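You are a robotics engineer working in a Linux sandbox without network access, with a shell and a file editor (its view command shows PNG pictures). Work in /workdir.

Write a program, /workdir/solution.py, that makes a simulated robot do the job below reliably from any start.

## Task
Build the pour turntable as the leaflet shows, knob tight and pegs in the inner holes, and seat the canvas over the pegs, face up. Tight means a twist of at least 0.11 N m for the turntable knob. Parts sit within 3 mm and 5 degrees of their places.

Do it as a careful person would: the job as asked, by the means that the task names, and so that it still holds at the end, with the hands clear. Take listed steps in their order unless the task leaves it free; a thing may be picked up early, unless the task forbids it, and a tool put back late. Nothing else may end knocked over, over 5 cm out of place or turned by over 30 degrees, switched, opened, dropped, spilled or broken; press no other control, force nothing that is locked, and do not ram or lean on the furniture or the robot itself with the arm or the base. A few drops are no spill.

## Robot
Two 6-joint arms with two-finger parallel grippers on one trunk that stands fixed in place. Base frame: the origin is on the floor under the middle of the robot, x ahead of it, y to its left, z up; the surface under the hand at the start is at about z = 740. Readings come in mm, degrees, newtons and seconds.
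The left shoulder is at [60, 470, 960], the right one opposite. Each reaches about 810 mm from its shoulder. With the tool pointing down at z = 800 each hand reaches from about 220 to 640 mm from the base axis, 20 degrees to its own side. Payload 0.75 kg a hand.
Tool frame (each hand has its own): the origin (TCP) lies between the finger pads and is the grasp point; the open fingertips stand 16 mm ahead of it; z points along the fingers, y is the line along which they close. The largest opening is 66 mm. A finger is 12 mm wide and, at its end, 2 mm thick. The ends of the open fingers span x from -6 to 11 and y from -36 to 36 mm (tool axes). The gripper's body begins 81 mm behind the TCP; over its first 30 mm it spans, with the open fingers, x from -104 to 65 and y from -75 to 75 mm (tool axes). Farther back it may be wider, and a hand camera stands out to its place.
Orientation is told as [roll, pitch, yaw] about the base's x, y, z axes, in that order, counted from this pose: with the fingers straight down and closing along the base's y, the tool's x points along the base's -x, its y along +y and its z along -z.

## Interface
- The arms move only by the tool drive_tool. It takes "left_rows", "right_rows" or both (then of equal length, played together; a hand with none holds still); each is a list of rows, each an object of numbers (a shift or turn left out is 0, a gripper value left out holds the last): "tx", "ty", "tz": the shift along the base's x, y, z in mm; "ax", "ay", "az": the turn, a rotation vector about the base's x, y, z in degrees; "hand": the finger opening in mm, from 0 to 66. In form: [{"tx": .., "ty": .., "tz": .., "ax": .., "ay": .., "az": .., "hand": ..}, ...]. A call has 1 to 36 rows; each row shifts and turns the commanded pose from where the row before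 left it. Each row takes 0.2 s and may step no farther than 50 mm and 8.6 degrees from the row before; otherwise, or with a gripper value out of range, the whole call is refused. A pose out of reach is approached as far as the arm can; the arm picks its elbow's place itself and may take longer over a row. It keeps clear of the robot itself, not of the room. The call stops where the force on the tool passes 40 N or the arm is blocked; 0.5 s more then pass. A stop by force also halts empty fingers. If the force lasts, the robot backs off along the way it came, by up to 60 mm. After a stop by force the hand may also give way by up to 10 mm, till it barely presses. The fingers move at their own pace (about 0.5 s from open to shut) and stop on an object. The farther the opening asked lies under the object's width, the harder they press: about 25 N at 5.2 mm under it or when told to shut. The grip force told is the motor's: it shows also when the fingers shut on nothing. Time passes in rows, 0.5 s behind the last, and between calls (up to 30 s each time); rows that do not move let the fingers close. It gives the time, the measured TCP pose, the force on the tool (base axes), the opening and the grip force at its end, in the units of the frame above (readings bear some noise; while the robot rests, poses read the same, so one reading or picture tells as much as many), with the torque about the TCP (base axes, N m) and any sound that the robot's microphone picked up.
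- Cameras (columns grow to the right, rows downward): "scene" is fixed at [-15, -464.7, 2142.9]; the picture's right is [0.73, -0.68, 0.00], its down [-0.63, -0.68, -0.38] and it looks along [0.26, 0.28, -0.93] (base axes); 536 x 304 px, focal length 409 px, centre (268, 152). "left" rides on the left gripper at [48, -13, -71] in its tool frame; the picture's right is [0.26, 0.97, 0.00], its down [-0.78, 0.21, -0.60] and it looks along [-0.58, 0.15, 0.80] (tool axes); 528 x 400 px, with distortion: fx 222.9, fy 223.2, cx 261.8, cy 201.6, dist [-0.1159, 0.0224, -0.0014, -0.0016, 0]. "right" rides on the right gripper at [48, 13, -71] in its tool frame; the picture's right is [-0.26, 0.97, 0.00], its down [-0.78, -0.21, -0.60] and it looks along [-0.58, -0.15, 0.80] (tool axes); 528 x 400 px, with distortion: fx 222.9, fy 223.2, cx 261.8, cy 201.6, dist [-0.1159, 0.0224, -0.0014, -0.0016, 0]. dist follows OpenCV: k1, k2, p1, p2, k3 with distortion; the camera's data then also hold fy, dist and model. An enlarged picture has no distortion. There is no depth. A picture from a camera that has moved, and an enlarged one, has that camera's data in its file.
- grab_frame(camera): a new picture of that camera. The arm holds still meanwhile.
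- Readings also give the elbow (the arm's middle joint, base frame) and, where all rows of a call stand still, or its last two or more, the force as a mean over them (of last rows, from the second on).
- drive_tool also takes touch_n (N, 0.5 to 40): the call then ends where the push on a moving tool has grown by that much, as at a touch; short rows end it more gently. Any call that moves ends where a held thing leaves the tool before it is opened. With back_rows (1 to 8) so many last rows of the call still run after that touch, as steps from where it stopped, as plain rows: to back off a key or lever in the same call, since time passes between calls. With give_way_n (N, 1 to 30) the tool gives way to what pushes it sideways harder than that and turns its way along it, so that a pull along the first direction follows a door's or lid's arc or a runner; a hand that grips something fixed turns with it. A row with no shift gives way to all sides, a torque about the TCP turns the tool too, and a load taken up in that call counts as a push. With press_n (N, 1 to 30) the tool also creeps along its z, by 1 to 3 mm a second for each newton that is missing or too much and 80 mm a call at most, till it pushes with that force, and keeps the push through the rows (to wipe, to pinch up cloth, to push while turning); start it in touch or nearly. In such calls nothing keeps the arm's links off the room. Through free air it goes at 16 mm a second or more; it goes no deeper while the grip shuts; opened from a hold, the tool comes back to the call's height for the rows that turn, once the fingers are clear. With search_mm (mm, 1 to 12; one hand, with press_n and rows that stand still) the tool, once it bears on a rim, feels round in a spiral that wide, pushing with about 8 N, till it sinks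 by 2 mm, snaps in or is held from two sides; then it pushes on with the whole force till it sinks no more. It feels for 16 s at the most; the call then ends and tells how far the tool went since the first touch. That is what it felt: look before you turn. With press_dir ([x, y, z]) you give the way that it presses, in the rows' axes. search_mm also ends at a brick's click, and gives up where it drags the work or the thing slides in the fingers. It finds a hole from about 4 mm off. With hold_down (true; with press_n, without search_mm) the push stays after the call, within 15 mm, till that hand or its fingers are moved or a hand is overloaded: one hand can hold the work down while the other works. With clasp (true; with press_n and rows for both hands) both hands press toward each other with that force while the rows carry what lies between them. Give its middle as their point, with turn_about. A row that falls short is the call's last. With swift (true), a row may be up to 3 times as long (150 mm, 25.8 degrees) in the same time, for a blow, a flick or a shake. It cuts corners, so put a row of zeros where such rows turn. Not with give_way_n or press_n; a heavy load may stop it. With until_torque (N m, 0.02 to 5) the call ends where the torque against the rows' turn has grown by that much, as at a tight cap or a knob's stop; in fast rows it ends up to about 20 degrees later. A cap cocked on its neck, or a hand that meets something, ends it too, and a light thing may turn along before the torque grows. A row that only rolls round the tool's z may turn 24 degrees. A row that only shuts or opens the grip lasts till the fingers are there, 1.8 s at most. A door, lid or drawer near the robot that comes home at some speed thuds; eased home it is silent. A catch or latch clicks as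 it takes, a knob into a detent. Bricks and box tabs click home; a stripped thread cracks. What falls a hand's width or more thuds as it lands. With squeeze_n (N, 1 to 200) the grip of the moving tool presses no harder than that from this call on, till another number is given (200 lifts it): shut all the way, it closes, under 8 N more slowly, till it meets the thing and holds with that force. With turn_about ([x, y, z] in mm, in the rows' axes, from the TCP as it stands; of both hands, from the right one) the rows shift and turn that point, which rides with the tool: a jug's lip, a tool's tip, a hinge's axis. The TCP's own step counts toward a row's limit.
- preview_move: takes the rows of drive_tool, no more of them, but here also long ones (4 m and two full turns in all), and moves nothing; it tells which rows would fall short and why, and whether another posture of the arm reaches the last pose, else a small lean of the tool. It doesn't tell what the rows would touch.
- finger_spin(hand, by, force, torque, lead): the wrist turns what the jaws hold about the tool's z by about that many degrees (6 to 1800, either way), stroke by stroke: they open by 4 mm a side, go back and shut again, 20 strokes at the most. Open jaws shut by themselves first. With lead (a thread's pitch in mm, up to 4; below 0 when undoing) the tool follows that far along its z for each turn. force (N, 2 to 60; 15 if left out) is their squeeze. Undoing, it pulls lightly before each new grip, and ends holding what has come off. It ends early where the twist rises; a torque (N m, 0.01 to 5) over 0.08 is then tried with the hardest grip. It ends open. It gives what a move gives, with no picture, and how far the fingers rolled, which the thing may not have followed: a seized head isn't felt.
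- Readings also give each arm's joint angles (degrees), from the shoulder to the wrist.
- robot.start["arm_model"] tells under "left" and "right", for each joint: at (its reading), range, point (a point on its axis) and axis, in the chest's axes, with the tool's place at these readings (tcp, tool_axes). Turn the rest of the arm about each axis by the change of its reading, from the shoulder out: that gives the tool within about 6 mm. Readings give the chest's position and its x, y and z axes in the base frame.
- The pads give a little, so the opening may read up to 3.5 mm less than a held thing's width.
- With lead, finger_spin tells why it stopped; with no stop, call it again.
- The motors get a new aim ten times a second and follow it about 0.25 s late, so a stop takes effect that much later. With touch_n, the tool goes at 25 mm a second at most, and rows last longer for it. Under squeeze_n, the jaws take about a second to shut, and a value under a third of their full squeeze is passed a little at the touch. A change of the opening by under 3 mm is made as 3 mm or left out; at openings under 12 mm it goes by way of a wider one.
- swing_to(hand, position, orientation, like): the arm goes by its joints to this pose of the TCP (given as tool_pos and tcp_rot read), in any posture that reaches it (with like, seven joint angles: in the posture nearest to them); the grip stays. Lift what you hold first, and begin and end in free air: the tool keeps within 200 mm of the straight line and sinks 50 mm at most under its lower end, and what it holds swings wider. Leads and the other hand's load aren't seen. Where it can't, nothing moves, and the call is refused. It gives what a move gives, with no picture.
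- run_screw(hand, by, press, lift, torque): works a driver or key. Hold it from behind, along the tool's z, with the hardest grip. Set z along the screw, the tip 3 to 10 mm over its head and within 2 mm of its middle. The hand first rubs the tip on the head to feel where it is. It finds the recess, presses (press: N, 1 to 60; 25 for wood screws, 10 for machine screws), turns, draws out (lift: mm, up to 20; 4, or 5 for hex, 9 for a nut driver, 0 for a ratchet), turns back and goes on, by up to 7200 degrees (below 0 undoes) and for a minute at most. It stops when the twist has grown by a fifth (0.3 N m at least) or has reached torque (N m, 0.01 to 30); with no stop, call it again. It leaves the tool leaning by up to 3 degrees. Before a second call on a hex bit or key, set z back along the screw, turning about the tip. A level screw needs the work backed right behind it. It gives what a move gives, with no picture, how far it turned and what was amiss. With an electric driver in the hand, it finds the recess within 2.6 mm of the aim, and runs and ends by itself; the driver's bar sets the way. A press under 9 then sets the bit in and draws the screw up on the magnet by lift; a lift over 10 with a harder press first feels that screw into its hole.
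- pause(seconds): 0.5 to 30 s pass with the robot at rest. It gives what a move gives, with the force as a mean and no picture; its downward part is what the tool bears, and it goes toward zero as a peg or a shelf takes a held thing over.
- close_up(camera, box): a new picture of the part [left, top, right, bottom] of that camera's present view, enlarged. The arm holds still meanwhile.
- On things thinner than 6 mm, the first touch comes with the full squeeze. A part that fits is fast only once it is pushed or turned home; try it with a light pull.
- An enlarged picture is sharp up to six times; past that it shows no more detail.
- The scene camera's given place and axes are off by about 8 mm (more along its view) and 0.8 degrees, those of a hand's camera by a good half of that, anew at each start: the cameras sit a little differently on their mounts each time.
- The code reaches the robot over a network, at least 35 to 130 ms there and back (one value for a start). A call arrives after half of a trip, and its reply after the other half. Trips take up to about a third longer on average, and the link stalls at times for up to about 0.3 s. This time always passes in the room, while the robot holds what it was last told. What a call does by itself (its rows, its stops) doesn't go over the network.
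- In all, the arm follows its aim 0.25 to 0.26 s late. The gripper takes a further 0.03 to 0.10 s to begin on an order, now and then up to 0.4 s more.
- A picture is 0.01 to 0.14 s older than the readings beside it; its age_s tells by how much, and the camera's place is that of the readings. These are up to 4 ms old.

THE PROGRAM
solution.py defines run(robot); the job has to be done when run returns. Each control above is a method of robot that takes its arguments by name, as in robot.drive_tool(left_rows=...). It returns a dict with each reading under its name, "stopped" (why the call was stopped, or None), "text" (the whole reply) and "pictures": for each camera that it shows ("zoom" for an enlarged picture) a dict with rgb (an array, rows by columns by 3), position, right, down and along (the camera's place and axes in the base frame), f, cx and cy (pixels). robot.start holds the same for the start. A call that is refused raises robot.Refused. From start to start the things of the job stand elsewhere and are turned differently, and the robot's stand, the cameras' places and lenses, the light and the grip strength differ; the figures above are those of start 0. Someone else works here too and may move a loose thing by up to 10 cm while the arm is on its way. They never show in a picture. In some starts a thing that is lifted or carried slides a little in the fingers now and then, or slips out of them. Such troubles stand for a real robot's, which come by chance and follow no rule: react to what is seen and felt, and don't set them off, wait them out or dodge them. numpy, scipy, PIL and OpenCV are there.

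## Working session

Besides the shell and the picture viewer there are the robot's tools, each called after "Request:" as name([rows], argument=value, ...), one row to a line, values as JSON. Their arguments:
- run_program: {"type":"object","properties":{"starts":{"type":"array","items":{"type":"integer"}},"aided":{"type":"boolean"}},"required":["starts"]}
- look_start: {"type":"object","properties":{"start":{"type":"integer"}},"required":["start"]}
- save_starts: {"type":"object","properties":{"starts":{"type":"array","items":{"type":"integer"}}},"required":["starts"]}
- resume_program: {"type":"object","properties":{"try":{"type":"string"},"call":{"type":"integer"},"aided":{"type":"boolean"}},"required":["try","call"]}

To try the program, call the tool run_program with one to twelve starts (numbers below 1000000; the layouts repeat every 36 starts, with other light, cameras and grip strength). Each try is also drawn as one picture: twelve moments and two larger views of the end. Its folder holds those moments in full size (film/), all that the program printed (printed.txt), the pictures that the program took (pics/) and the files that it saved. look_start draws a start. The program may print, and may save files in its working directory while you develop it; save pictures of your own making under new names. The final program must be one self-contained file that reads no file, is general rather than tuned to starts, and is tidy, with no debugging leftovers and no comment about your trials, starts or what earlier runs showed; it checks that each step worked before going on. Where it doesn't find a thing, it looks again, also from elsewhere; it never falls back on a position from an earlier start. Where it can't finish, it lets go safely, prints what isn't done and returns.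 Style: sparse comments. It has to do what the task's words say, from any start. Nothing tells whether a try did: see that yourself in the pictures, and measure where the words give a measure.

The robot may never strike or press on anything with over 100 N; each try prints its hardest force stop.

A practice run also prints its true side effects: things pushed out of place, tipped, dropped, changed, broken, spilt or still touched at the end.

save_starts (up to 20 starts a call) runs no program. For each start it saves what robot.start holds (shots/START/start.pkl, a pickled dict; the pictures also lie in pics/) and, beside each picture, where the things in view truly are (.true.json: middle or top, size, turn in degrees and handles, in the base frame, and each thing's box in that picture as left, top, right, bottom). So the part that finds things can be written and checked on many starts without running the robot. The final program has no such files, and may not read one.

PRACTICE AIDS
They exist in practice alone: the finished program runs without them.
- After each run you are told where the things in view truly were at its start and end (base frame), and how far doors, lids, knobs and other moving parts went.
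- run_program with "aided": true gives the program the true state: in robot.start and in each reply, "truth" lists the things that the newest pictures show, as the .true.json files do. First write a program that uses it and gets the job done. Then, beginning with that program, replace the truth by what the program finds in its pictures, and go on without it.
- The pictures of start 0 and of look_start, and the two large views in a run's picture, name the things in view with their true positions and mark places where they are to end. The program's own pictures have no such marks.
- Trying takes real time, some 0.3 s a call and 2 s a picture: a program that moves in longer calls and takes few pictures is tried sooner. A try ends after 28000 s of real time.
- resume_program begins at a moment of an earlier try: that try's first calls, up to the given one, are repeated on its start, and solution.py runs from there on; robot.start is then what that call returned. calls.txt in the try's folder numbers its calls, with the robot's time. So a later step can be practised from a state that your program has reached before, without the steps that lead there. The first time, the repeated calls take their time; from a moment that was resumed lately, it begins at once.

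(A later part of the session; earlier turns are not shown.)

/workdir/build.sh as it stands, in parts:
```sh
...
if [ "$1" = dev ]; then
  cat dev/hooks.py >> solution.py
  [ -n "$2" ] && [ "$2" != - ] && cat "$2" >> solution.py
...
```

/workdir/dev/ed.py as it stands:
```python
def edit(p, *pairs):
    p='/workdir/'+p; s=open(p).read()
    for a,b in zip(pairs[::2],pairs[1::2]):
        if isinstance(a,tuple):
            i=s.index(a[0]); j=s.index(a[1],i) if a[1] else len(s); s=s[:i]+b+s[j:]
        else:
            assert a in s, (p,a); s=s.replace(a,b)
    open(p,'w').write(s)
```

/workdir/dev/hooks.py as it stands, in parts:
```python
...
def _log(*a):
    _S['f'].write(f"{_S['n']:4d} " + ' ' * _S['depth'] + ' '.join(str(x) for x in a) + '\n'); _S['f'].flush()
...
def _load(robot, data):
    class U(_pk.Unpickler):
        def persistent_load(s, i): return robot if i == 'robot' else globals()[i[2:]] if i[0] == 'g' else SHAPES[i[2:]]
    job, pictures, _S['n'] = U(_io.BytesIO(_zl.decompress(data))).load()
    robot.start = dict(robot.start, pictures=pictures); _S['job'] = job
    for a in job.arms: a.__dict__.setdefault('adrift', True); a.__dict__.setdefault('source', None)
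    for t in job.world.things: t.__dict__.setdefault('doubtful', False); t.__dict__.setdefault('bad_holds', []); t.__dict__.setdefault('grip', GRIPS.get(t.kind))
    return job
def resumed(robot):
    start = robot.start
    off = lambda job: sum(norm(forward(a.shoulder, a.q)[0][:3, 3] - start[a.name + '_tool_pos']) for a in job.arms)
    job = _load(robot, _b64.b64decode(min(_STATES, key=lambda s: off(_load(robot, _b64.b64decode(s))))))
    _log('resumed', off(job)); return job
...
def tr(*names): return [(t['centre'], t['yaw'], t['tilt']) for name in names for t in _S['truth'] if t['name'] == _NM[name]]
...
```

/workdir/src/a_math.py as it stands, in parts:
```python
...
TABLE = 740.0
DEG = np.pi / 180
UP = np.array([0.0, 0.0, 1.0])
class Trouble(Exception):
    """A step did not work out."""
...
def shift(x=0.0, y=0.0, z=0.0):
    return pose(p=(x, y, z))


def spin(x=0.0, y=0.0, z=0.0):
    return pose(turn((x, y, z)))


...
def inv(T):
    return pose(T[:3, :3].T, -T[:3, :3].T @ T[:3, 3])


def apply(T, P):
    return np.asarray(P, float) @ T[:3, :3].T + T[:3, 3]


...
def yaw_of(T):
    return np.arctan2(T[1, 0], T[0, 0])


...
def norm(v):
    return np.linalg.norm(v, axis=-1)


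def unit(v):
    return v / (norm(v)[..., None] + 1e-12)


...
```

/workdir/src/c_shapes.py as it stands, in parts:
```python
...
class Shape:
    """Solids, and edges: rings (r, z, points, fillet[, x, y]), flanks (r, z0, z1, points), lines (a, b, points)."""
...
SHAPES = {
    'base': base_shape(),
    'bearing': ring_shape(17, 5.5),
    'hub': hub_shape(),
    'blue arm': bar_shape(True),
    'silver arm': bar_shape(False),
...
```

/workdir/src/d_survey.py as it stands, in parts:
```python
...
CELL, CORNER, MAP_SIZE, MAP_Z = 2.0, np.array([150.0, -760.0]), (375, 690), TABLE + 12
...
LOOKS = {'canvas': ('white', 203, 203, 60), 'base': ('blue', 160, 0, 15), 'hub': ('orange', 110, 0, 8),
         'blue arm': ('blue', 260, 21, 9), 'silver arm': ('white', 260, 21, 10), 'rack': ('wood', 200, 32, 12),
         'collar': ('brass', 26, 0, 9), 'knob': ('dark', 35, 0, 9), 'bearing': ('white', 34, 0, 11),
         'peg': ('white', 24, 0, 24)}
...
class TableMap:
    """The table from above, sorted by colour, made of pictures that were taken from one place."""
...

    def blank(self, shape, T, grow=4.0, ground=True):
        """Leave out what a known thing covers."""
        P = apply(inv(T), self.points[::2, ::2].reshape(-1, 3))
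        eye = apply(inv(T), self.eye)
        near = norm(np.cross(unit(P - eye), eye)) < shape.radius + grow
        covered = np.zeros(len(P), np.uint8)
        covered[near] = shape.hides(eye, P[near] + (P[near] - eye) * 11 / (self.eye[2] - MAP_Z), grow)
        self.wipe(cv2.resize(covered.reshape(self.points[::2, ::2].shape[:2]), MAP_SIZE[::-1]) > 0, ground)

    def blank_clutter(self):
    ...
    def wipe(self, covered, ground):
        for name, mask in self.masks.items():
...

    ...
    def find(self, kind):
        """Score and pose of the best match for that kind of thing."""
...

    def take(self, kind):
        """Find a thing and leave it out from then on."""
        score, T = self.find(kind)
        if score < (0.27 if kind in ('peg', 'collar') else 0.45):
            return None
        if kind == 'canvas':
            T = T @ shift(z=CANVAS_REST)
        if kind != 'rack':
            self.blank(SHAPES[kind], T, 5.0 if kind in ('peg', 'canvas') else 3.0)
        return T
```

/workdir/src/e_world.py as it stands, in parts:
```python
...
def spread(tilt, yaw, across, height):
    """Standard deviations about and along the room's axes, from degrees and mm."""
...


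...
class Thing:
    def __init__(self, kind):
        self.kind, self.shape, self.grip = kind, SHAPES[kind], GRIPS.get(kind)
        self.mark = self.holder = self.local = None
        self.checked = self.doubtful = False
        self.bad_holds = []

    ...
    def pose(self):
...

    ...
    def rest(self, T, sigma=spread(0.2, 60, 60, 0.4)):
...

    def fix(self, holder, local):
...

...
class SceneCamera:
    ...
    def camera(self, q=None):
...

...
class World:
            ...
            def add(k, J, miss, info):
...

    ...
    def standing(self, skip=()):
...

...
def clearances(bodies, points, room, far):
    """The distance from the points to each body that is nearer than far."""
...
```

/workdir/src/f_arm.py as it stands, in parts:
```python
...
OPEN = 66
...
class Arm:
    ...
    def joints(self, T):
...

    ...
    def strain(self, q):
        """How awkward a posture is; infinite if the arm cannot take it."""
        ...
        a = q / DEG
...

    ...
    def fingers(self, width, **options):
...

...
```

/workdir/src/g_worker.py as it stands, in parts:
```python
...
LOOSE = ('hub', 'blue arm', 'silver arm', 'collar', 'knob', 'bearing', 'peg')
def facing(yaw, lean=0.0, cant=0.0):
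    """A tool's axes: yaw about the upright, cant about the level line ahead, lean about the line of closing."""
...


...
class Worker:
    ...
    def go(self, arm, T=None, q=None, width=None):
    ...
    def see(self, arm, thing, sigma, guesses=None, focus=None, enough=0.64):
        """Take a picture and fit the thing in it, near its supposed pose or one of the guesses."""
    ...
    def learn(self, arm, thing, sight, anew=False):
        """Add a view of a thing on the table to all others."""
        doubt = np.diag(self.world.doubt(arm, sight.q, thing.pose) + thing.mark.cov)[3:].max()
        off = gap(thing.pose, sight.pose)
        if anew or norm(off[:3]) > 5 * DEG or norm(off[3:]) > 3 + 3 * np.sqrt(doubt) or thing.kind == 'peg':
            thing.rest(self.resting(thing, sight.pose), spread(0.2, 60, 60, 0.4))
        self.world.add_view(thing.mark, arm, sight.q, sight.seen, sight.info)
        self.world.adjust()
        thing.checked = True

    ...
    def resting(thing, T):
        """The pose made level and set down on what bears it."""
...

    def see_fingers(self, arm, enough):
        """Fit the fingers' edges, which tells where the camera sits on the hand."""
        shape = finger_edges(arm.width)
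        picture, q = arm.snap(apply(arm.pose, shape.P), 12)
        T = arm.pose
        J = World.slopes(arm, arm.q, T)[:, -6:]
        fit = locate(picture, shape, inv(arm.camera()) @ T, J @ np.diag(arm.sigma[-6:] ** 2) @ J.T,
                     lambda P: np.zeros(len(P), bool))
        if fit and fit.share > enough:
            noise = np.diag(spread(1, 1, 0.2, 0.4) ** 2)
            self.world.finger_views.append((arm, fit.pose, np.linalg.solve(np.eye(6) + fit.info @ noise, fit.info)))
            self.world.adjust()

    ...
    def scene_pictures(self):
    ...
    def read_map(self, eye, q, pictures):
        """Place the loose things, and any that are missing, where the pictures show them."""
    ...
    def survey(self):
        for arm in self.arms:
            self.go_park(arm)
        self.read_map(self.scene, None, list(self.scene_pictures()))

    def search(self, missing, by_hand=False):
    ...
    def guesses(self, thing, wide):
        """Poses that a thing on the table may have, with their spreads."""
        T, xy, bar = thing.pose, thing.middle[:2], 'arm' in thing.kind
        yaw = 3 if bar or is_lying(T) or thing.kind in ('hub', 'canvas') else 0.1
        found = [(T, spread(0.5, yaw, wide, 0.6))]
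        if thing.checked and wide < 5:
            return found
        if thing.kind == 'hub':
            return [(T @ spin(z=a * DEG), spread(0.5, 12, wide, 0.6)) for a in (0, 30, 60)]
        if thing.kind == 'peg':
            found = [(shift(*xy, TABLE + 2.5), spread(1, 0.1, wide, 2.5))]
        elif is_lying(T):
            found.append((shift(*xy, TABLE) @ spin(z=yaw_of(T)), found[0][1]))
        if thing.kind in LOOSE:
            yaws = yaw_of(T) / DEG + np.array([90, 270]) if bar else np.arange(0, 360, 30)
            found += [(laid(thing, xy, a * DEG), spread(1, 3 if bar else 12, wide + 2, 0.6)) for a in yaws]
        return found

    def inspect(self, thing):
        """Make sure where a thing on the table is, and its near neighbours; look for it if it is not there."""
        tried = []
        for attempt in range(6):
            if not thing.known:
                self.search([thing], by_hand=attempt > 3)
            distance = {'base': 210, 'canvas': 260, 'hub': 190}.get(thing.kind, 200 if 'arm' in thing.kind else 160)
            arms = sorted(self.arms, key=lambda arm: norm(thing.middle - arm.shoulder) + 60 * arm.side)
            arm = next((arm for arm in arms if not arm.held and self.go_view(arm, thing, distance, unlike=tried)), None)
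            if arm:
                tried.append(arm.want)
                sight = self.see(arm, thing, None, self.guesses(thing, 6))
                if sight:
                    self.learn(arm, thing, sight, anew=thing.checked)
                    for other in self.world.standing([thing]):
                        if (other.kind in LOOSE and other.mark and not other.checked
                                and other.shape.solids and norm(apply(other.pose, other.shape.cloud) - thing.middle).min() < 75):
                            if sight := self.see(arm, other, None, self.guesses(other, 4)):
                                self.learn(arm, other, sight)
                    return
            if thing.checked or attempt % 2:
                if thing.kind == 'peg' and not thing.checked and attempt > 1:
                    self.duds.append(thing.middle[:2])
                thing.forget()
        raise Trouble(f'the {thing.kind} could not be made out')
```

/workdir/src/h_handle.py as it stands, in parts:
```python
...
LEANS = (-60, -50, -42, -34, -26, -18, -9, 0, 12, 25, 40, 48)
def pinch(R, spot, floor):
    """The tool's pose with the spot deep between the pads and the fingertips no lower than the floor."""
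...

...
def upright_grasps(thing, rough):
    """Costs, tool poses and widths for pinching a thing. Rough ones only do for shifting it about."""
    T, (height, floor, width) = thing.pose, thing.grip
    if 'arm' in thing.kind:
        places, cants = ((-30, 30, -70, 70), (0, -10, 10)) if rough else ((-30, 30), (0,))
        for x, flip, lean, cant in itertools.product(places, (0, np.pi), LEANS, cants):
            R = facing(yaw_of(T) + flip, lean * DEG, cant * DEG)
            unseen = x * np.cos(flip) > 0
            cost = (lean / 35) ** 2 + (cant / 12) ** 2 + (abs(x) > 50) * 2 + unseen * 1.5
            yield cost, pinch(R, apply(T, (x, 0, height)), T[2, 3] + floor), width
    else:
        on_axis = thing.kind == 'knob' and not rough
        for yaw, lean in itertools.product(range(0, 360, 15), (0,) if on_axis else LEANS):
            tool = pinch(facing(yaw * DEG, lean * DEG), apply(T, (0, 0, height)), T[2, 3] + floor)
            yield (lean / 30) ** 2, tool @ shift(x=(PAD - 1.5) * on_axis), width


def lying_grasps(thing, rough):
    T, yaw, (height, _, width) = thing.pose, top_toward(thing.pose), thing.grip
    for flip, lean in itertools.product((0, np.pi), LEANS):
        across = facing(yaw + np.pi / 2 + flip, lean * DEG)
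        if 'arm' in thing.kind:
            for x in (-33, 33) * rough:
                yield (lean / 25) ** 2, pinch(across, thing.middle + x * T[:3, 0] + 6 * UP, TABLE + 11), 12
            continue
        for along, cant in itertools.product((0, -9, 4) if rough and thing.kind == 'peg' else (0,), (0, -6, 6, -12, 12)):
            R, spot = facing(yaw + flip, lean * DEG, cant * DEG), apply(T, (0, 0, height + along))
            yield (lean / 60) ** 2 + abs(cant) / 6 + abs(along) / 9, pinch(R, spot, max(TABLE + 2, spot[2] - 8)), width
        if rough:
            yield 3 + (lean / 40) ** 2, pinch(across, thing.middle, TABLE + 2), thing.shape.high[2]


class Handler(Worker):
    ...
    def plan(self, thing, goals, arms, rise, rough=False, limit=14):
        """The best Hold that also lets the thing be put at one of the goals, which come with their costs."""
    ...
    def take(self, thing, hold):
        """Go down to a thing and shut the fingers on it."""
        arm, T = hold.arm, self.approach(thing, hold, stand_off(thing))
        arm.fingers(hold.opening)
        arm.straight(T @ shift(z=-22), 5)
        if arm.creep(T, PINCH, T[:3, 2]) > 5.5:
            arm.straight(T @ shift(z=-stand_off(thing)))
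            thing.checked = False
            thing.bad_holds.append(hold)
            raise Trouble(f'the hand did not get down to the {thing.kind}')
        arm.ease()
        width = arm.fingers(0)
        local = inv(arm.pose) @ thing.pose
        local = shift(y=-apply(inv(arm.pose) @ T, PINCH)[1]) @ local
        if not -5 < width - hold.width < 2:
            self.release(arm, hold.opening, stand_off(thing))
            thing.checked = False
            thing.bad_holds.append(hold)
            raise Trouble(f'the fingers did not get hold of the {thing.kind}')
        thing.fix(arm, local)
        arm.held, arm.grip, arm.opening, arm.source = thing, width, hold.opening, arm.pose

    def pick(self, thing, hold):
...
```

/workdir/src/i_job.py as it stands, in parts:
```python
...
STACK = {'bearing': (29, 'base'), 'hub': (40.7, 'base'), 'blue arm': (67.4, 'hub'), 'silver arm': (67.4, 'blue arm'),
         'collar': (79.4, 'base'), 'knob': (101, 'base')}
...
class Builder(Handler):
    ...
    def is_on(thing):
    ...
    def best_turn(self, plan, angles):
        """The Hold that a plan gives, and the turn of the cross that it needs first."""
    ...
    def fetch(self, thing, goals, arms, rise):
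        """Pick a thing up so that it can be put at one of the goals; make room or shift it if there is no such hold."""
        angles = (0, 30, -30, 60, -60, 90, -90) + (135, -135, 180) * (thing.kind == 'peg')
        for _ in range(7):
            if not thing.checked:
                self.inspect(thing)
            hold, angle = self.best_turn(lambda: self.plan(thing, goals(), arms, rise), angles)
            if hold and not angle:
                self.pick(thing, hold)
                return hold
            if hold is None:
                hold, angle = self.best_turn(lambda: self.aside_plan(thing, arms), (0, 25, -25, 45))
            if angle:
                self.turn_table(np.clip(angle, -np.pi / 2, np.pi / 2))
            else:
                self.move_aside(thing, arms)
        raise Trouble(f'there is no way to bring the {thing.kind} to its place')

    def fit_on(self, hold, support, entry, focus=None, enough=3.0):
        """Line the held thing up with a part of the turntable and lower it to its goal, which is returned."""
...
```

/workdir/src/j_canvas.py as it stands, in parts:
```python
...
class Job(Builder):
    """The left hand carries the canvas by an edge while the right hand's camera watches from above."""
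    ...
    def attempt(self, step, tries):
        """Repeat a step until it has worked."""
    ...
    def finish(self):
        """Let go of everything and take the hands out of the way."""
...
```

```bash
cd /workdir && cat > /tmp/e.py <<'E'
exec(open('/workdir/dev/ed.py').read())
edit('src/e_world.py', "self.checked = self.doubtful = False", "self.checked = self.doubtful = self.handled = False")
edit('src/d_survey.py', '''    def blank(self, shape, T, grow=4.0, ground=True):
        """Leave out what a known thing covers."""
        P = apply''', '''    def covered_by(self, shape, T, grow):
        P = apply''',
'''        self.wipe(cv2.resize(covered.reshape(self.points[::2, ::2].shape[:2]), MAP_SIZE[::-1]) > 0, ground)
''', '''        return cv2.resize(covered.reshape(self.points[::2, ::2].shape[:2]), MAP_SIZE[::-1]) > 0

    def blank(self, shape, T, grow=4.0, ground=True):
        """Leave out what a known thing covers."""
        self.wipe(self.covered_by(shape, T, grow), ground)
''',
'''    def take(self, kind):''', '''    def find_on_top(self, kind, others, centre):
        """Find a thing that may lie on others, which are given by colour, shape and pose, around a centre."""
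        colour, length = LOOKS[kind][:2]
        mask = self.masks[colour] * (norm(self.points[..., :2] - centre[:2]) < 110 + length)
        for look, shape, T in others:
            if look == colour:
                mask[self.covered_by(shape, T, 2.0)] = 0.4 * ('arm' in kind)
        self.masks[colour], self.masks['table'] = mask, np.float32(mask == 0)
        score, T = self.find(kind)
        return T if score > 0.22 else None

    def take(self, kind):''')
edit('src/g_worker.py',
'''            thing.rest(self.resting(thing, sight.pose), spread(0.2, 60, 60, 0.4))
''', '''            if self.is_perched(thing, sight.pose):
                thing.rest(sight.pose, spread(20, 60, 60, 20))
            else:
                thing.rest(self.resting(thing, sight.pose))
''',
'''    def see_fingers(''', '''    def is_perched(self, thing, T):
        """Whether a thing at pose T lies or leans on something other than the table."""
        return thing.kind in LOOSE and apply(T - self.resting(thing, T), (0, 0, thing.shape.high[2] / 2))[2] > 7

    def see_fingers(''',
'''        self.read_map(self.scene, None, list(self.scene_pictures()))
''', '''        pictures, base, leaflet = list(self.scene_pictures()), self.part['base'], self.part['leaflet']
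        self.read_map(self.scene, None, pictures)
        for thing in self.world.things:
            if thing.kind in LOOSE and thing.handled and not thing.known and base.known:
                others = [(LOOKS.get(other.kind, LOOKS[thing.kind])[0], other.shape, other.pose) for other in self.world.standing()]
                others.append(('white', Shape(base.shape.solids[1:]), base.pose))
                T = TableMap(pictures, self.scene.camera()).find_on_top(thing.kind, others, base.middle)
                if T is not None:
                    thing.rest(T)
''',
'''        found = [(T, spread(0.5, yaw, wide, 0.6))]
        if thing.checked and wide < 5:''', '''        if self.is_perched(thing, T):
            return [(T, spread(2, yaw, wide, 2))]
        found = [(T, spread(0.5, yaw, wide, 0.6))]
        if thing.checked and wide < 5:''',
'''    def inspect(self, thing):''', '''    def perches(self, thing):
        """Poses, with their spreads, in which a thing that has fallen onto something looks to the scene camera as it did."""
        eye, middle, found = self.scene.camera()[:3, 3], thing.middle, []
        lifted = lambda p, rise: p + (eye - p) * rise / (eye[2] - p[2])
        if 'arm' in thing.kind:
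            ends = apply(thing.pose, [(-125, 0, 6), (125, 0, 6)])
            for rises in itertools.product((0, 25, 50, 75, 100, 130), repeat=2):
                a, b = map(lifted, ends, rises)
                x, y, z = unit(b - a)
                T = shift(*(a + b) / 2) @ spin(z=np.arctan2(y, x)) @ spin(y=-np.arcsin(z))
                found += [(T @ spin(x=roll * DEG) @ shift(z=-6), spread(5, 3, 8, 6)) for roll in (0, 90, -90)]
        else:
            slack = spread(10 if thing.kind == 'hub' else 2, 0, 0, 4)
            found = [(shift(*lifted(middle, rise) - middle) @ T, sigma + slack)
                     for T, sigma in self.guesses(thing, 6) for rise in (19, 34, 50, 64, 80)]
        bodies = self.world.bodies([thing, self.part['platform']])
        gaps = [clearances(bodies, P, np.zeros(len(P)), 20).min() for P in (apply(T, thing.shape.cloud) for T, _ in found)]
        return [guess for guess, gap_ in zip(found, gaps) if abs(gap_) < 9]

    def inspect(self, thing):''',
'''                sight = self.see(arm, thing, None, self.guesses(thing, 6))
''', '''                sight = self.see(arm, thing, None, self.guesses(thing, 6))
                if sight is None and thing.handled and thing.kind in LOOSE and (perches := self.perches(thing)):
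                    sight = self.see(arm, thing, None, perches, enough=0.7)
''')
edit('src/g_worker.py', "pictures, base, leaflet = list(self.scene_pictures()), self.part['base'], self.part['leaflet']", "pictures, base = list(self.scene_pictures()), self.part['base']")
edit('src/h_handle.py',
'''            R = facing(yaw_of(T) + flip, lean * DEG, cant * DEG)
            unseen''', '''            R, spot = T[:3, :3] @ facing(flip, lean * DEG, cant * DEG), apply(T, (x, 0, height))
            unseen''',
"yield cost, pinch(R, apply(T, (x, 0, height)), T[2, 3] + floor), width", "yield cost, pinch(R, spot, spot[2] - height + floor), width",
"tool = pinch(facing(yaw * DEG, lean * DEG), apply(T, (0, 0, height)), T[2, 3] + floor)", "tool = T @ pinch(facing(yaw * DEG - yaw_of(T), lean * DEG), height * UP, floor)",
'''    for flip, lean in itertools.product((0, np.pi), LEANS):
        across = facing(yaw + np.pi / 2 + flip, lean * DEG)
''', '''    under = thing.middle[2] - thing.shape.high[1]
    for flip, lean in itertools.product((0, np.pi), LEANS):
        across = facing(yaw + np.pi / 2 + flip, lean * DEG)
''',
"thing.middle + x * T[:3, 0] + 6 * UP, TABLE + 11), 12", "thing.middle + x * T[:3, 0] + 6 * UP, under + x * T[2, 0] + 11), 12",
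"pinch(R, spot, max(TABLE + 2, spot[2] - 8)), width", "pinch(R, spot, max(under + 2, spot[2] - 8)), width",
"pinch(across, thing.middle, TABLE + 2), thing", "pinch(across, thing.middle, under + 2), thing",
'''        thing.fix(arm, local)
        arm.held,''', '''        thing.fix(arm, local)
        thing.handled = True
        arm.held,''')
edit('dev/hooks.py', "t.__dict__.setdefault('doubtful', False);", "t.__dict__.setdefault('doubtful', False); t.__dict__.setdefault('handled', True);")
E
python3 /tmp/e.py; sed -n 75,100p src/a_math.py; cat dev/x10.py; cat build.sh; ls runs/045_start50/state*; grep -n "high\b" src/c_shapes.py | head -3; python3 - <<'E'
exec(open('/workdir/dev/off.py').read())
for k, s in SHAPES.items(): print(k, s.high, s.low)
E
```

```text
def yaw_of(T):
    return np.arctan2(T[1, 0], T[0, 0])


def tilt_of(T):
    return np.arccos(np.clip(T[2, 2], -1, 1))


def wrap(a, period=2 * np.pi):
    return (a + period / 2) % period - period / 2


def norm(v):
    return np.linalg.norm(v, axis=-1)


def unit(v):
    return v / (norm(v)[..., None] + 1e-12)


# ---------------------------------------------------------------- kinematics

UPPER, FORE, HAND, CRANK = np.hypot(60, 300), 300.0, 200.0, np.arctan2(60, 300)
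FLANGE = np.array([[0, 0, 1], [0, 1, 0], [-1, 0, 0.0]])
LOW = np.array([-120, -60, 34, -165, -98, -166]) * DEG
HIGH = np.array([120, 64, 160, 165, 120, 166]) * DEG
def experiment(robot):
    job = resumed(robot); n0 = _S['n']
    steps = job.steps()
    first = next(k for k, kind in enumerate(STACK) if not job.is_on(job.part[kind])) + 3
    for name, step, tries in steps[first:]:
        job.attempt(step, tries)
        _log('TRUTH', tr('base', 'hub'))
        if n0 == 419 and name == 'tightening the knob':
            spot = job.station + (30, -40); job.station = np.inf
            Job.base_spot = lambda s: (spot, [])
            job.place_base()
            _log('TRUTH', tr('base', 'hub', 'knob')); break
        if n0 in (215, 310) and name == 'fitting the blue arm': break
    job.finish()
#!/bin/bash
# ./build.sh [dev [experiment.py|- [state.bin ...]]]
cd /workdir
cat src/*.py > solution.py
if [ "$1" = dev ]; then
  cat dev/hooks.py >> solution.py
  [ -n "$2" ] && [ "$2" != - ] && cat "$2" >> solution.py
  shift; shift
  echo "_STATES = []" >> solution.py
  for f in "$@"; do echo "_STATES.append('$(base64 -w0 $f)')" >> solution.py; done
fi
python3 -c "import ast;ast.parse(open('solution.py').read())" && wc -lc solution.py
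runs/045_start50/state_0000.bin
runs/045_start50/state_0042.bin
runs/045_start50/state_0126.bin
runs/045_start50/state_0168.bin
runs/045_start50/state_0238.bin
runs/045_start50/state_0301.bin
runs/045_start50/state_0355.bin
runs/045_start50/state_0479.bin
54:        self.radius, self.low, self.high = norm(self.cloud).max(), self.cloud.min(0), self.cloud.max(0)
120:def peg_shape(r=11.5, low=STEM, high=34.4, pin=40.9, thin=4.0, stem=4.0):
121:    return Shape([drum(r, low, high - 0.5), drum(thin, 0, pin), drum(thin, pin, 44, 0.5)],
base [ 79.  79. 100.] [-79. -79.   1.]
bearing [17. 17. 12.] [-17. -17.   0.]
hub [55. 55. 33.] [-55. -55.   0.]
blue arm [130.  10.  12.] [-130.  -10.    0.]
silver arm [130.  10.  12.] [-130.  -10.    0.]
collar [13. 13. 12.] [-13. -13.   0.]
knob [17.1 17.1 14. ] [-17.1 -17.1   1.3]
peg [11.5 11.5 44. ] [-11.5 -11.5   0. ]
canvas [101.5 101.5  17. ] [-101.5 -101.5    0. ]
battens [110.  59.  45.] [-110.  -59.    0.]
rack [100.  16.  15.] [-100.  -16.    0.]
leaflet [200. 215. 270.] [  -3. -215.    0.]
platform [174. 650. 119.] [-300. -650.    0.]
```

```bash
cd /workdir && cat > dev/x10.py <<'E'
def experiment(robot):
    job = resumed(robot)
    steps = job.steps()
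    first = next((k for k, kind in enumerate(STACK) if not job.is_on(job.part[kind])), 6) + 3
    for name, step, tries in steps[first:first + 1]:
        job.attempt(step, tries)
        _log('TRUTH', tr('base', 'hub', 'silver arm'))
    job.finish()
E
./build.sh dev dev/x10.py runs/045_start50/state_0479.bin runs/045_start44/state_0775.bin
```

```text
  2502 287114 solution.py
```

Request:
resume_program(try="runs/045_start50", call=479, aided=true)

```text
start 50: the program ran to its end; ended at 1121 s after 82 calls; force stops 0; side effects: none; picture: runs/046_start50/film.png
truly, at the start (base frame, mm): turntable base middle [341.0, 47.0, 790.0], turned 172.0 degrees; thrust bearing middle [536.0, -293.0, 746.0], turned 38.0 degrees; turntable hub middle [476.0, -165.0, 756.0], turned 76.0 degrees; blue turntable arm middle [267.0, -353.0, 746.0], turned 76.0 degrees; silver turntable arm middle [590.0, -151.0, 746.0], turned 92.0 degrees; brass collar middle [214.0, -85.0, 746.0], turned -6.0 degrees; canvas peg middle [284.0, 495.0, 762.0], turned 91.0 degrees; canvas peg middle [280.0, 404.0, 762.0], turned 178.0 degrees; canvas peg middle [285.0, 329.0, 762.0], turned 25.0 degrees; canvas peg middle [265.0, 171.0, 762.0], turned 71.0 degrees; class canvas middle [415.0, 360.0, 793.0], turned -90.0 degrees; turntable knob middle [546.0, 51.0, 747.0], turned -82.0 degrees; turntable leaflet middle [746.0, 74.0, 873.0], turned -93.0 degrees
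truly, at the end (base frame, mm): turntable base middle [346.0, -15.0, 790.0], turned 171.0 degrees; thrust bearing middle [346.0, -15.0, 775.0], turned 74.0 degrees; turntable hub middle [346.0, -15.0, 797.0], turned -134.0 degrees; blue turntable arm middle [346.0, -15.0, 813.0], turned -43.0 degrees; silver turntable arm middle [346.0, -15.0, 813.0], turned -133.0 degrees; brass collar middle [214.0, -85.0, 746.0], turned -6.0 degrees; canvas peg middle [284.0, 495.0, 762.0], turned 91.0 degrees; canvas peg middle [280.0, 404.0, 762.0], turned 178.0 degrees; canvas peg middle [285.0, 329.0, 762.0], turned 25.0 degrees; canvas peg middle [265.0, 171.0, 762.0], turned 71.0 degrees; class canvas middle [415.0, 360.0, 793.0], turned -90.0 degrees; turntable knob middle [246.0, -177.0, 747.0], turned -111.0 degrees
```

```bash
cd /workdir && cut -c1-190 runs/046_start50/log.txt | head -40
```

```text
 479 resumed 1.3409673645992015
 479 attempt ('silver arm',) t=0 real=0
 479  inspect silver arm
 483   read_map base[345, -14] silv? coll[214, -84] knob[246, -175] canv[412, 362] rack[238, 362] leaf[646, 80] peg[268, 173] peg[288, 331] peg[284, 406] peg[288, 497]
 485   see r silver arm share 0.47 n 130 d 209 off 7.8 FAILED
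 486   see r silver arm share 0.83 n 166 d 176 off 18.9 err [ 0.3  9.3 -5.3] yaw -3.0 tilt 23.2/25
 486   learn silver arm [434.5   0.9 786.2] err [ 0.3  9.3 -5.3] yaw -3.0 tilt 23.2/25
 486  plan silver arm left cost 8.8 lean 10 open 38 q [-52.  52.  54.  -5.  66. -65.] -> [345. -14. 807.] q [-58.  34.  87.  -6.  41.  21.]
 486  plan silver arm left cost 9.4 lean 15 open 30 q [-49.  57.  45. -13.  75. -60.] -> [345. -14. 807.] q [-63.  39.  77.   6.  55. -20.]
 486  plan silver arm left cost 9.2 lean 10 open 38 q [-50.  58.  48.   2.  64. 114.] -> [345. -14. 807.] q [ -56.   43.   73.  -22.   50. -118.]
 486  plan silver arm left cost 4.1 lean 10 open 38 q [-52.  52.  54.  -5.  66. -65.] -> [345. -14. 807.] q [-68.  39.  79.  21.  52. -64.]
 486  plan silver arm left cost 4.2 lean 10 open 38 q [-52.  52.  54.  -5.  66. -65.] -> [345. -14. 807.] q [-51.  48.  61. -16.  69.  89.]
 486  plan silver arm left cost 4.2 lean 10 open 38 q [-52.  52.  54.  -5.  66. -65.] -> [345. -14. 807.] q [-70.  48.  62.  22.  69. -93.]
 486  plan silver arm left cost 4.2 lean 10 open 38 q [-52.  52.  54.  -5.  66. -65.] -> [345. -14. 807.] q [-70.  48.  62.  22.  69. -93.]
 486  turn_table 59.99999999999999
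 499   creep -> 0.5 n 11 entry: lat 0.9 0.8 0.8 ang 0.1 F0 2.3 after: maxlat 0.8 maxFxy 1.3 maxF 0.0 end F 2.8 1.5 2.1
 505   see r blue arm share 0.86 n 235 d 230 off 0.9 err [-0.2  0.9  0.4] yaw 0.4 tilt 0.2/0
 505  plan silver arm left cost 4.2 lean 10 open 38 q [-52.  52.  54.  -5.  66. -65.] -> [345. -14. 807.] q [-51.  47.  63. -16.  68.  87.]
 508  see l silver arm share 0.80 n 210 d 160 off 8.2 err [ 0.3  2.5 -0.6] yaw 0.2 tilt 24.0/26
 508  learn silver arm [437.5  -5.1 790.9] err [ 0.3  2.5 -0.6] yaw 0.2 tilt 24.0/26
 518  creep -> -1.0 n 8 entry: lat 0.5 1.2 1.6 ang 0.3 F0 2.2 after: maxlat 1.6 maxFxy 10.6 maxF 0.0 end F 2.6 3.1 3.0
 519  take width 19.6
 522  see l silver arm share 0.85 n 103 d 127 off 0.8 err [ 0.6  1.6 -0.4] yaw 0.4 tilt 23.8/25 moved [-0.8 -0.5  0.3  0.7  0.1  0.2]
 524  see l blue arm share 0.83 n 226 d 167 off 2.6 err [ 1.1  2.7 -0.4] yaw 0.7 tilt 0.8/0
 526  see l silver arm share 0.77 n 95 d 127 off 0.1 FAILED
 527  see l silver arm share 0.74 n 95 d 127 off 0.2 err [ 2.   1.8 -0.1] yaw 0.2 tilt 1.0/2 moved [-0.4  0.1  0.1 -0.1 -0.   0.2]
 549  creep -> 8.5 n 22 entry: lat 1.0 0.6 0.7 ang 0.3 F0 0.9 after: maxlat 1.0 maxFxy 7.4 maxF 3.5 end F 3.5 5.2 6.3
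 550  rub True (0.4,-0.2,-5.8|1)
 553  creep -> 2.3 n 3 entry: lat 0.2 ang 0.3 F0 5.0 after: maxlat 0.5 maxFxy 2.1 maxF 5.0 end F 5.0 5.4 13.0
 560  see l silver arm share 0.83 n 205 d 172 off 3.3 err [ 1.5  0.6 -2. ] yaw 0.4 tilt 2.2/0
 560 TRUTH [([346.0, -15.0, 790.0], 171.0, 0), ([346.0, -15.0, 797.0], -134.0, 0), ([346.0, -15.0, 813.0], -133.0, 0)]
 561 END t=1120 real=179 in calls 155
```

```bash
cd /workdir && cat > /tmp/e.py <<'E'
exec(open('/workdir/dev/ed.py').read())
edit('src/i_job.py', '''            hold, angle = self.best_turn(lambda: self.plan(thing, goals(), arms, rise), angles)
''', '''            perched = self.is_perched(thing, thing.pose)
            hold, angle = self.best_turn(lambda: self.plan(thing, goals(), arms, rise), (0,) if perched else angles)
''')
E
python3 /tmp/e.py; sed -n 150,200p dev/hooks.py; cat dev/S
cat > dev/x11.py <<'E'
def experiment(robot):
    rng = np.random.default_rng(int(sum(robot.start['left_tool_pos']) * 10))
    job = Job(robot); done = set(); fit_on = Job.fit_on
    def dropping(s, hold, support, entry, *a):
        arm, thing = hold.arm, hold.arm.held
        if thing.kind not in done:
            done.add(thing.kind)
            for _ in range(30):
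                r, b = rng.uniform(25, 75), rng.uniform(0, 6.3)
                T = shift(*s.part['base'].pose[:2, 3] + r * np.array([np.cos(b), np.sin(b)]), TABLE + 125) @ pose(hold.goal[:3, :3]) @ inv(thing.local)
                if arm.strain(arm.joints(T)) < 5: break
            s.go(arm, T); arm.fingers(OPEN); arm.held = None; thing.rest(s.resting(thing, thing.pose))
            s.robot.pause(seconds=2); s.robot.grab_frame(camera='scene')
            _log('DROPPED', thing.kind, tr(thing.kind), 'base', tr('base'))
            raise Trouble('dropped on purpose')
        return fit_on(s, hold, support, entry, *a)
    Job.fit_on = dropping
    for name, step, tries in job.steps():
        job.attempt(step, tries)
    job.finish()
E
./build.sh dev dev/x11.py
```

```text
    _log('resumed', off(job)); return job
_attempt = Job.attempt
def _attempt2(s, *a, **k):
    _save(s)
    try: return _attempt(s, *a, **k)
    except Trouble: raise
    except Exception as e: _log('CRASH', repr(e), [(f.name, f.lineno) for f in _tb.extract_tb(e.__traceback__) if f.name != 'g']); raise
Job.attempt = _attempt2
def shot(arm, name, P=None, margin=25):
    pic, _ = arm.snap(apply(arm.pose, [(0, 0, 10), (10, 20, 16), (-10, -20, 16)]) if P is None else P, margin)
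    if pic: cv2.imwrite(f"x_{_S['n']:04d}_{name}.jpg", pic.rgb[..., ::-1])
def tr(*names): return [(t['centre'], t['yaw'], t['tilt']) for name in names for t in _S['truth'] if t['name'] == _NM[name]]
_run = run
def run(robot):
    _S.update(n=0, depth=0, t0=_time.time(), f=open('log.txt', 'w'))
    try: globals().get('experiment', _run)(_Robot(robot))
    except Exception as e: _log('CRASH', repr(e), [(f.name, f.lineno) for f in _tb.extract_tb(e.__traceback__) if f.name != 'g']); print(repr(e)[:200])
    if _S['job']: _save(_S['job'])
    _pk.dump(_S.pop('joints', 0), open('joints.pkl', 'wb')); _pk.dump(_S.pop('creeps', 0), open('creeps.pkl', 'wb'))
    _log('END', f"t={_S['clock']:.0f} real={_time.time() - _S['t0']:.0f} in calls {_S['in']:.0f}")
#!/bin/bash
# short summary of runs: dev/S 032
for d in /workdir/runs/$1_*; do echo "== $(basename $d) $(tail -1 $d/log.txt | cut -c1-60)"; grep -E "TROUBLE|CRASH|STOPPED|REFUSED|FAILED|turn_table|move_aside|rub |seated|thud" $d/log.txt | grep -v "TEXT.*stopped in\|torque grew" | cut -c1-${2:-130}; done
  2513 129475 solution.py
```

Request:
run_program(starts=[42,73,111,82,85,90], aided=true)

```text
start 42: the program ran to its end; ended at 730 s after 233 calls; force stops 0; side effects: none; picture: runs/047_start42/film.png
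truly, at the start (base frame, mm): turntable base middle [484.0, -90.0, 790.0], turned -80.0 degrees; thrust bearing middle [635.0, -426.0, 746.0], turned -132.0 degrees; turntable hub middle [552.0, -255.0, 756.0], turned 2.0 degrees; blue turntable arm middle [358.0, -185.0, 746.0], turned -92.0 degrees; silver turntable arm middle [512.0, -465.0, 746.0], turned -111.0 degrees; brass collar middle [649.0, -305.0, 746.0], turned 158.0 degrees; canvas peg middle [360.0, 370.0, 762.0], turned -99.0 degrees; canvas peg middle [373.0, 242.0, 762.0], turned 58.0 degrees; canvas peg middle [335.0, 185.0, 767.0], turned -90.0 degrees; canvas peg middle [345.0, 49.0, 762.0], turned -71.0 degrees; class canvas middle [515.0, 210.0, 793.0], turned -90.0 degrees; turntable knob middle [638.0, -137.0, 747.0], turned 104.0 degrees
truly, at the end (base frame, mm): turntable base middle [463.0, -105.0, 790.0], turned -74.0 degrees; thrust bearing middle [457.0, -74.0, 769.0], turned -87.0 degrees; turntable hub middle [552.0, -255.0, 756.0], turned 2.0 degrees; blue turntable arm middle [358.0, -185.0, 746.0], turned -92.0 degrees; silver turntable arm middle [512.0, -465.0, 746.0], turned -111.0 degrees; brass collar middle [649.0, -305.0, 746.0], turned 158.0 degrees; canvas peg middle [360.0, 370.0, 762.0], turned -99.0 degrees; canvas peg middle [373.0, 242.0, 762.0], turned 58.0 degrees; canvas peg middle [335.0, 185.0, 767.0], turned -90.0 degrees; canvas peg middle [345.0, 49.0, 762.0], turned -71.0 degrees; class canvas middle [515.0, 210.0, 793.0], turned -90.0 degrees; turntable knob middle [458.0, -329.0, 747.0], turned 43.0 degrees
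Trying again: dropped on purpose.
Trying again: the bearing cannot be reached.
Trying again: the bearing is nowhere to be seen.
Trying again: the bearing is nowhere to be seen.
Trying again: the bearing is nowhere to be seen.
Trouble('the bearing is nowhere to be seen')

start 73: the program ran to its end; ended at 372 s after 139 calls; force stops 0; side effects: none; picture: runs/047_start73/film.png
truly, at the start (base frame, mm): turntable base middle [393.0, 32.0, 790.0], turned 105.0 degrees; thrust bearing middle [575.0, -123.0, 746.0], turned -6.0 degrees; turntable hub middle [388.0, -199.0, 756.0], turned 90.0 degrees; blue turntable arm middle [267.0, -273.0, 746.0], turned -92.0 degrees; silver turntable arm middle [305.0, -350.0, 746.0], turned -90.0 degrees; brass collar middle [531.0, -186.0, 746.0], turned 136.0 degrees; canvas peg middle [257.0, 413.0, 762.0], turned 86.0 degrees; canvas peg middle [269.0, 329.0, 762.0], turned 87.0 degrees; canvas peg middle [272.0, 269.0, 762.0], turned 144.0 degrees; canvas peg middle [257.0, -17.0, 762.0], turned -114.0 degrees; class canvas middle [415.0, 260.0, 793.0], turned -90.0 degrees; turntable knob middle [560.0, -276.0, 747.0], turned -72.0 degrees; turntable leaflet middle [735.0, 19.0, 873.0], turned -83.0 degrees
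truly, at the end (base frame, mm): turntable base middle [387.0, -37.0, 790.0], turned 125.0 degrees; thrust bearing middle [374.0, -7.0, 769.0], turned 49.0 degrees; turntable hub middle [388.0, -199.0, 756.0], turned 90.0 degrees; blue turntable arm middle [267.0, -273.0, 746.0], turned -92.0 degrees; silver turntable arm middle [305.0, -350.0, 746.0], turned -90.0 degrees; brass collar middle [531.0, -186.0, 746.0], turned 136.0 degrees; canvas peg middle [257.0, 413.0, 762.0], turned 86.0 degrees; canvas peg middle [269.0, 329.0, 762.0], turned 87.0 degrees; canvas peg middle [272.0, 269.0, 762.0], turned 144.0 degrees; class canvas middle [415.0, 260.0, 793.0], turned -90.0 degrees; turntable knob middle [560.0, -276.0, 747.0], turned -72.0 degrees; turntable leaflet middle [735.0, 19.0, 873.0], turned -83.0 degrees
Trying again: dropped on purpose.
Trying again: the bearing cannot be reached.
Trying again: the bearing cannot be reached.
Trying again: the bearing cannot be reached.
Trying again: the bearing cannot be reached.
Trouble('the bearing cannot be reached')

start 111: the program ran to its end; ended at 478 s after 215 calls; force stops 0; side effects: none; picture: runs/047_start111/film.png
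truly, at the start (base frame, mm): turntable base middle [601.0, -158.0, 790.0], turned -85.0 degrees; thrust bearing middle [634.0, -488.0, 746.0], turned 110.0 degrees; turntable hub middle [517.0, -334.0, 756.0], turned -85.0 degrees; blue turntable arm middle [292.0, -453.0, 746.0], turned -96.0 degrees; silver turntable arm middle [413.0, -213.0, 746.0], turned 82.0 degrees; brass collar middle [658.0, -408.0, 746.0], turned 0.0 degrees; canvas peg middle [323.0, 324.0, 762.0], turned -157.0 degrees; canvas peg middle [335.0, 185.0, 767.0], turned -90.0 degrees; canvas peg middle [364.0, 121.0, 762.0], turned -14.0 degrees; class canvas middle [515.0, 160.0, 793.0], turned -90.0 degrees; turntable knob middle [553.0, -528.0, 747.0], turned 112.0 degrees
truly, at the end (base frame, mm): turntable base middle [412.0, -122.0, 790.0], turned -155.0 degrees; thrust bearing middle [404.0, -76.0, 768.0], turned -56.0 degrees; turntable hub middle [517.0, -334.0, 756.0], turned -85.0 degrees; blue turntable arm middle [292.0, -453.0, 746.0], turned -96.0 degrees; silver turntable arm middle [397.0, -421.0, 746.0], turned 89.0 degrees; brass collar middle [658.0, -408.0, 746.0], turned 0.0 degrees; canvas peg middle [323.0, 324.0, 762.0], turned -157.0 degrees; canvas peg middle [335.0, 185.0, 767.0], turned -90.0 degrees; canvas peg middle [364.0, 121.0, 762.0], turned -14.0 degrees; canvas peg middle [314.0, -287.0, 762.0], turned -150.0 degrees; class canvas middle [515.0, 160.0, 793.0], turned -90.0 degrees; turntable knob middle [553.0, -528.0, 747.0], turned 112.0 degrees
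Trying again: the silver arm is no longer where it was.
Trying again: dropped on purpose.
Trying again: the bearing cannot be reached.
Trying again: the bearing cannot be reached.
Trying again: the bearing cannot be reached.
Trying again: the bearing cannot be reached.
Trouble('the bearing cannot be reached')

start 82: the program ran to its end; ended at 424 s after 183 calls; force stops 0; side effects: none; picture: runs/047_start82/film.png
truly, at the start (base frame, mm): turntable base middle [515.0, 8.0, 790.0], turned 2.0 degrees; thrust bearing middle [438.0, -472.0, 746.0], turned -159.0 degrees; turntable hub middle [515.0, -292.0, 756.0], turned 109.0 degrees; blue turntable arm middle [296.0, -273.0, 746.0], turned 83.0 degrees; silver turntable arm middle [362.0, -412.0, 746.0], turned -93.0 degrees; brass collar middle [580.0, -540.0, 746.0], turned 19.0 degrees; canvas peg middle [317.0, 392.0, 762.0], turned -20.0 degrees; canvas peg middle [317.0, 264.0, 762.0], turned 93.0 degrees; canvas peg middle [314.0, 163.0, 762.0], turned -30.0 degrees; canvas peg middle [343.0, -64.0, 762.0], turned -142.0 degrees; class canvas middle [465.0, 210.0, 793.0], turned -90.0 degrees; turntable knob middle [525.0, -416.0, 747.0], turned 97.0 degrees; turntable leaflet middle [723.0, -84.0, 873.0], turned -86.0 degrees
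truly, at the end (base frame, mm): turntable base middle [445.0, -94.0, 790.0], turned 5.0 degrees; thrust bearing middle [377.0, -105.0, 767.0], turned -92.0 degrees; turntable hub middle [515.0, -292.0, 756.0], turned 109.0 degrees; blue turntable arm middle [296.0, -273.0, 746.0], turned 83.0 degrees; silver turntable arm middle [362.0, -412.0, 746.0], turned -93.0 degrees; brass collar middle [580.0, -540.0, 746.0], turned 19.0 degrees; canvas peg middle [317.0, 392.0, 762.0], turned -20.0 degrees; canvas peg middle [317.0, 264.0, 762.0], turned 93.0 degrees; canvas peg middle [314.0, 163.0, 762.0], turned -30.0 degrees; canvas peg middle [343.0, -64.0, 762.0], turned -142.0 degrees; class canvas middle [465.0, 210.0, 793.0], turned -90.0 degrees; turntable knob middle [525.0, -416.0, 747.0], turned 97.0 degrees; turntable leaflet middle [723.0, -84.0, 873.0], turned -86.0 degrees
Trying again: dropped on purpose.
Trying again: the bearing cannot be reached.
Trying again: the bearing cannot be reached.
Trying again: the bearing cannot be reached.
Trying again: the bearing cannot be reached.
Trouble('the bearing cannot be reached')

start 85: the program ran to its end; ended at 1330 s after 707 calls; force stops 0; side effects: none; picture: runs/047_start85/film.png
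truly, at the start (base frame, mm): turntable base middle [547.0, 25.0, 790.0], turned -47.0 degrees; thrust bearing middle [549.0, -495.0, 746.0], turned -124.0 degrees; turntable hub middle [559.0, -180.0, 756.0], turned -146.0 degrees; blue turntable arm middle [254.0, -248.0, 746.0], turned -84.0 degrees; silver turntable arm middle [354.0, -356.0, 746.0], turned -85.0 degrees; brass collar middle [266.0, -32.0, 746.0], turned 112.0 degrees; canvas peg middle [338.0, 469.0, 762.0], turned -7.0 degrees; canvas peg middle [412.0, 393.0, 762.0], turned -153.0 degrees; canvas peg middle [328.0, 237.0, 762.0], turned -166.0 degrees; canvas peg middle [336.0, 60.0, 762.0], turned 176.0 degrees; class canvas middle [465.0, 260.0, 793.0], turned -90.0 degrees; turntable knob middle [374.0, -131.0, 747.0], turned 15.0 degrees
truly, at the end (base frame, mm): turntable base middle [420.0, -68.0, 790.0], turned -57.0 degrees; turntable hub middle [420.0, -68.0, 797.0], turned -160.0 degrees; blue turntable arm middle [420.0, -68.0, 813.0], turned -160.0 degrees; silver turntable arm middle [420.0, -68.0, 813.0], turned -70.0 degrees; brass collar middle [419.0, -68.0, 825.0], turned 40.0 degrees; canvas peg middle [338.0, 469.0, 762.0], turned -7.0 degrees; canvas peg middle [412.0, 393.0, 762.0], turned -153.0 degrees; canvas peg middle [328.0, 237.0, 762.0], turned -166.0 degrees; canvas peg middle [289.0, 20.0, 752.0], turned 131.0 degrees; class canvas middle [465.0, 260.0, 793.0], turned -90.0 degrees; turntable knob middle [651.0, -66.0, 757.0], turned -167.0 degrees; turntable leaflet middle [804.0, -59.0, 873.0], turned -87.0 degrees
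Trying again: dropped on purpose.
Trying again: dropped on purpose.
Trying again: dropped on purpose.
Trying again: dropped on purpose.
Trying again: dropped on purpose.
Trying again: dropped on purpose.
Trying again: the knob cannot be reached.
Trying again: the knob cannot be reached.
Trying again: the knob cannot be reached.
Trying again: the knob cannot be reached.
Trouble('the knob cannot be reached')

start 90: the program ran to its end; ended at 346 s after 134 calls; force stops 0; side effects: none; picture: runs/047_start90/film.png
truly, at the start (base frame, mm): turntable base middle [590.0, -156.0, 790.0], turned 72.0 degrees; thrust bearing middle [710.0, -467.0, 746.0], turned -107.0 degrees; turntable hub middle [663.0, -590.0, 756.0], turned -50.0 degrees; blue turntable arm middle [619.0, -317.0, 746.0], turned 179.0 degrees; silver turntable arm middle [534.0, -387.0, 746.0], turned 3.0 degrees; brass collar middle [463.0, -544.0, 746.0], turned -133.0 degrees; canvas peg middle [406.0, 355.0, 762.0], turned -167.0 degrees; canvas peg middle [385.0, 185.0, 767.0], turned -90.0 degrees; canvas peg middle [434.0, 97.0, 762.0], turned 93.0 degrees; canvas peg middle [451.0, -12.0, 762.0], turned 86.0 degrees; class canvas middle [565.0, 160.0, 793.0], turned -90.0 degrees; turntable knob middle [528.0, -470.0, 747.0], turned -100.0 degrees
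truly, at the end (base frame, mm): turntable base middle [415.0, -123.0, 790.0], turned 30.0 degrees; thrust bearing middle [382.0, -163.0, 768.0], turned -23.0 degrees; turntable hub middle [663.0, -590.0, 756.0], turned -50.0 degrees; blue turntable arm middle [619.0, -317.0, 746.0], turned 179.0 degrees; silver turntable arm middle [534.0, -387.0, 746.0], turned 3.0 degrees; canvas peg middle [406.0, 355.0, 762.0], turned -167.0 degrees; canvas peg middle [385.0, 185.0, 767.0], turned -90.0 degrees; canvas peg middle [434.0, 97.0, 762.0], turned 93.0 degrees; canvas peg middle [451.0, -12.0, 762.0], turned 86.0 degrees; class canvas middle [565.0, 160.0, 793.0], turned -90.0 degrees; turntable knob middle [528.0, -470.0, 747.0], turned -100.0 degrees
Trying again: dropped on purpose.
Trying again: the bearing cannot be reached.
Trying again: the bearing cannot be reached.
Trying again: the bearing cannot be reached.
Trying again: the bearing cannot be reached.
Trouble('the bearing cannot be reached')
```

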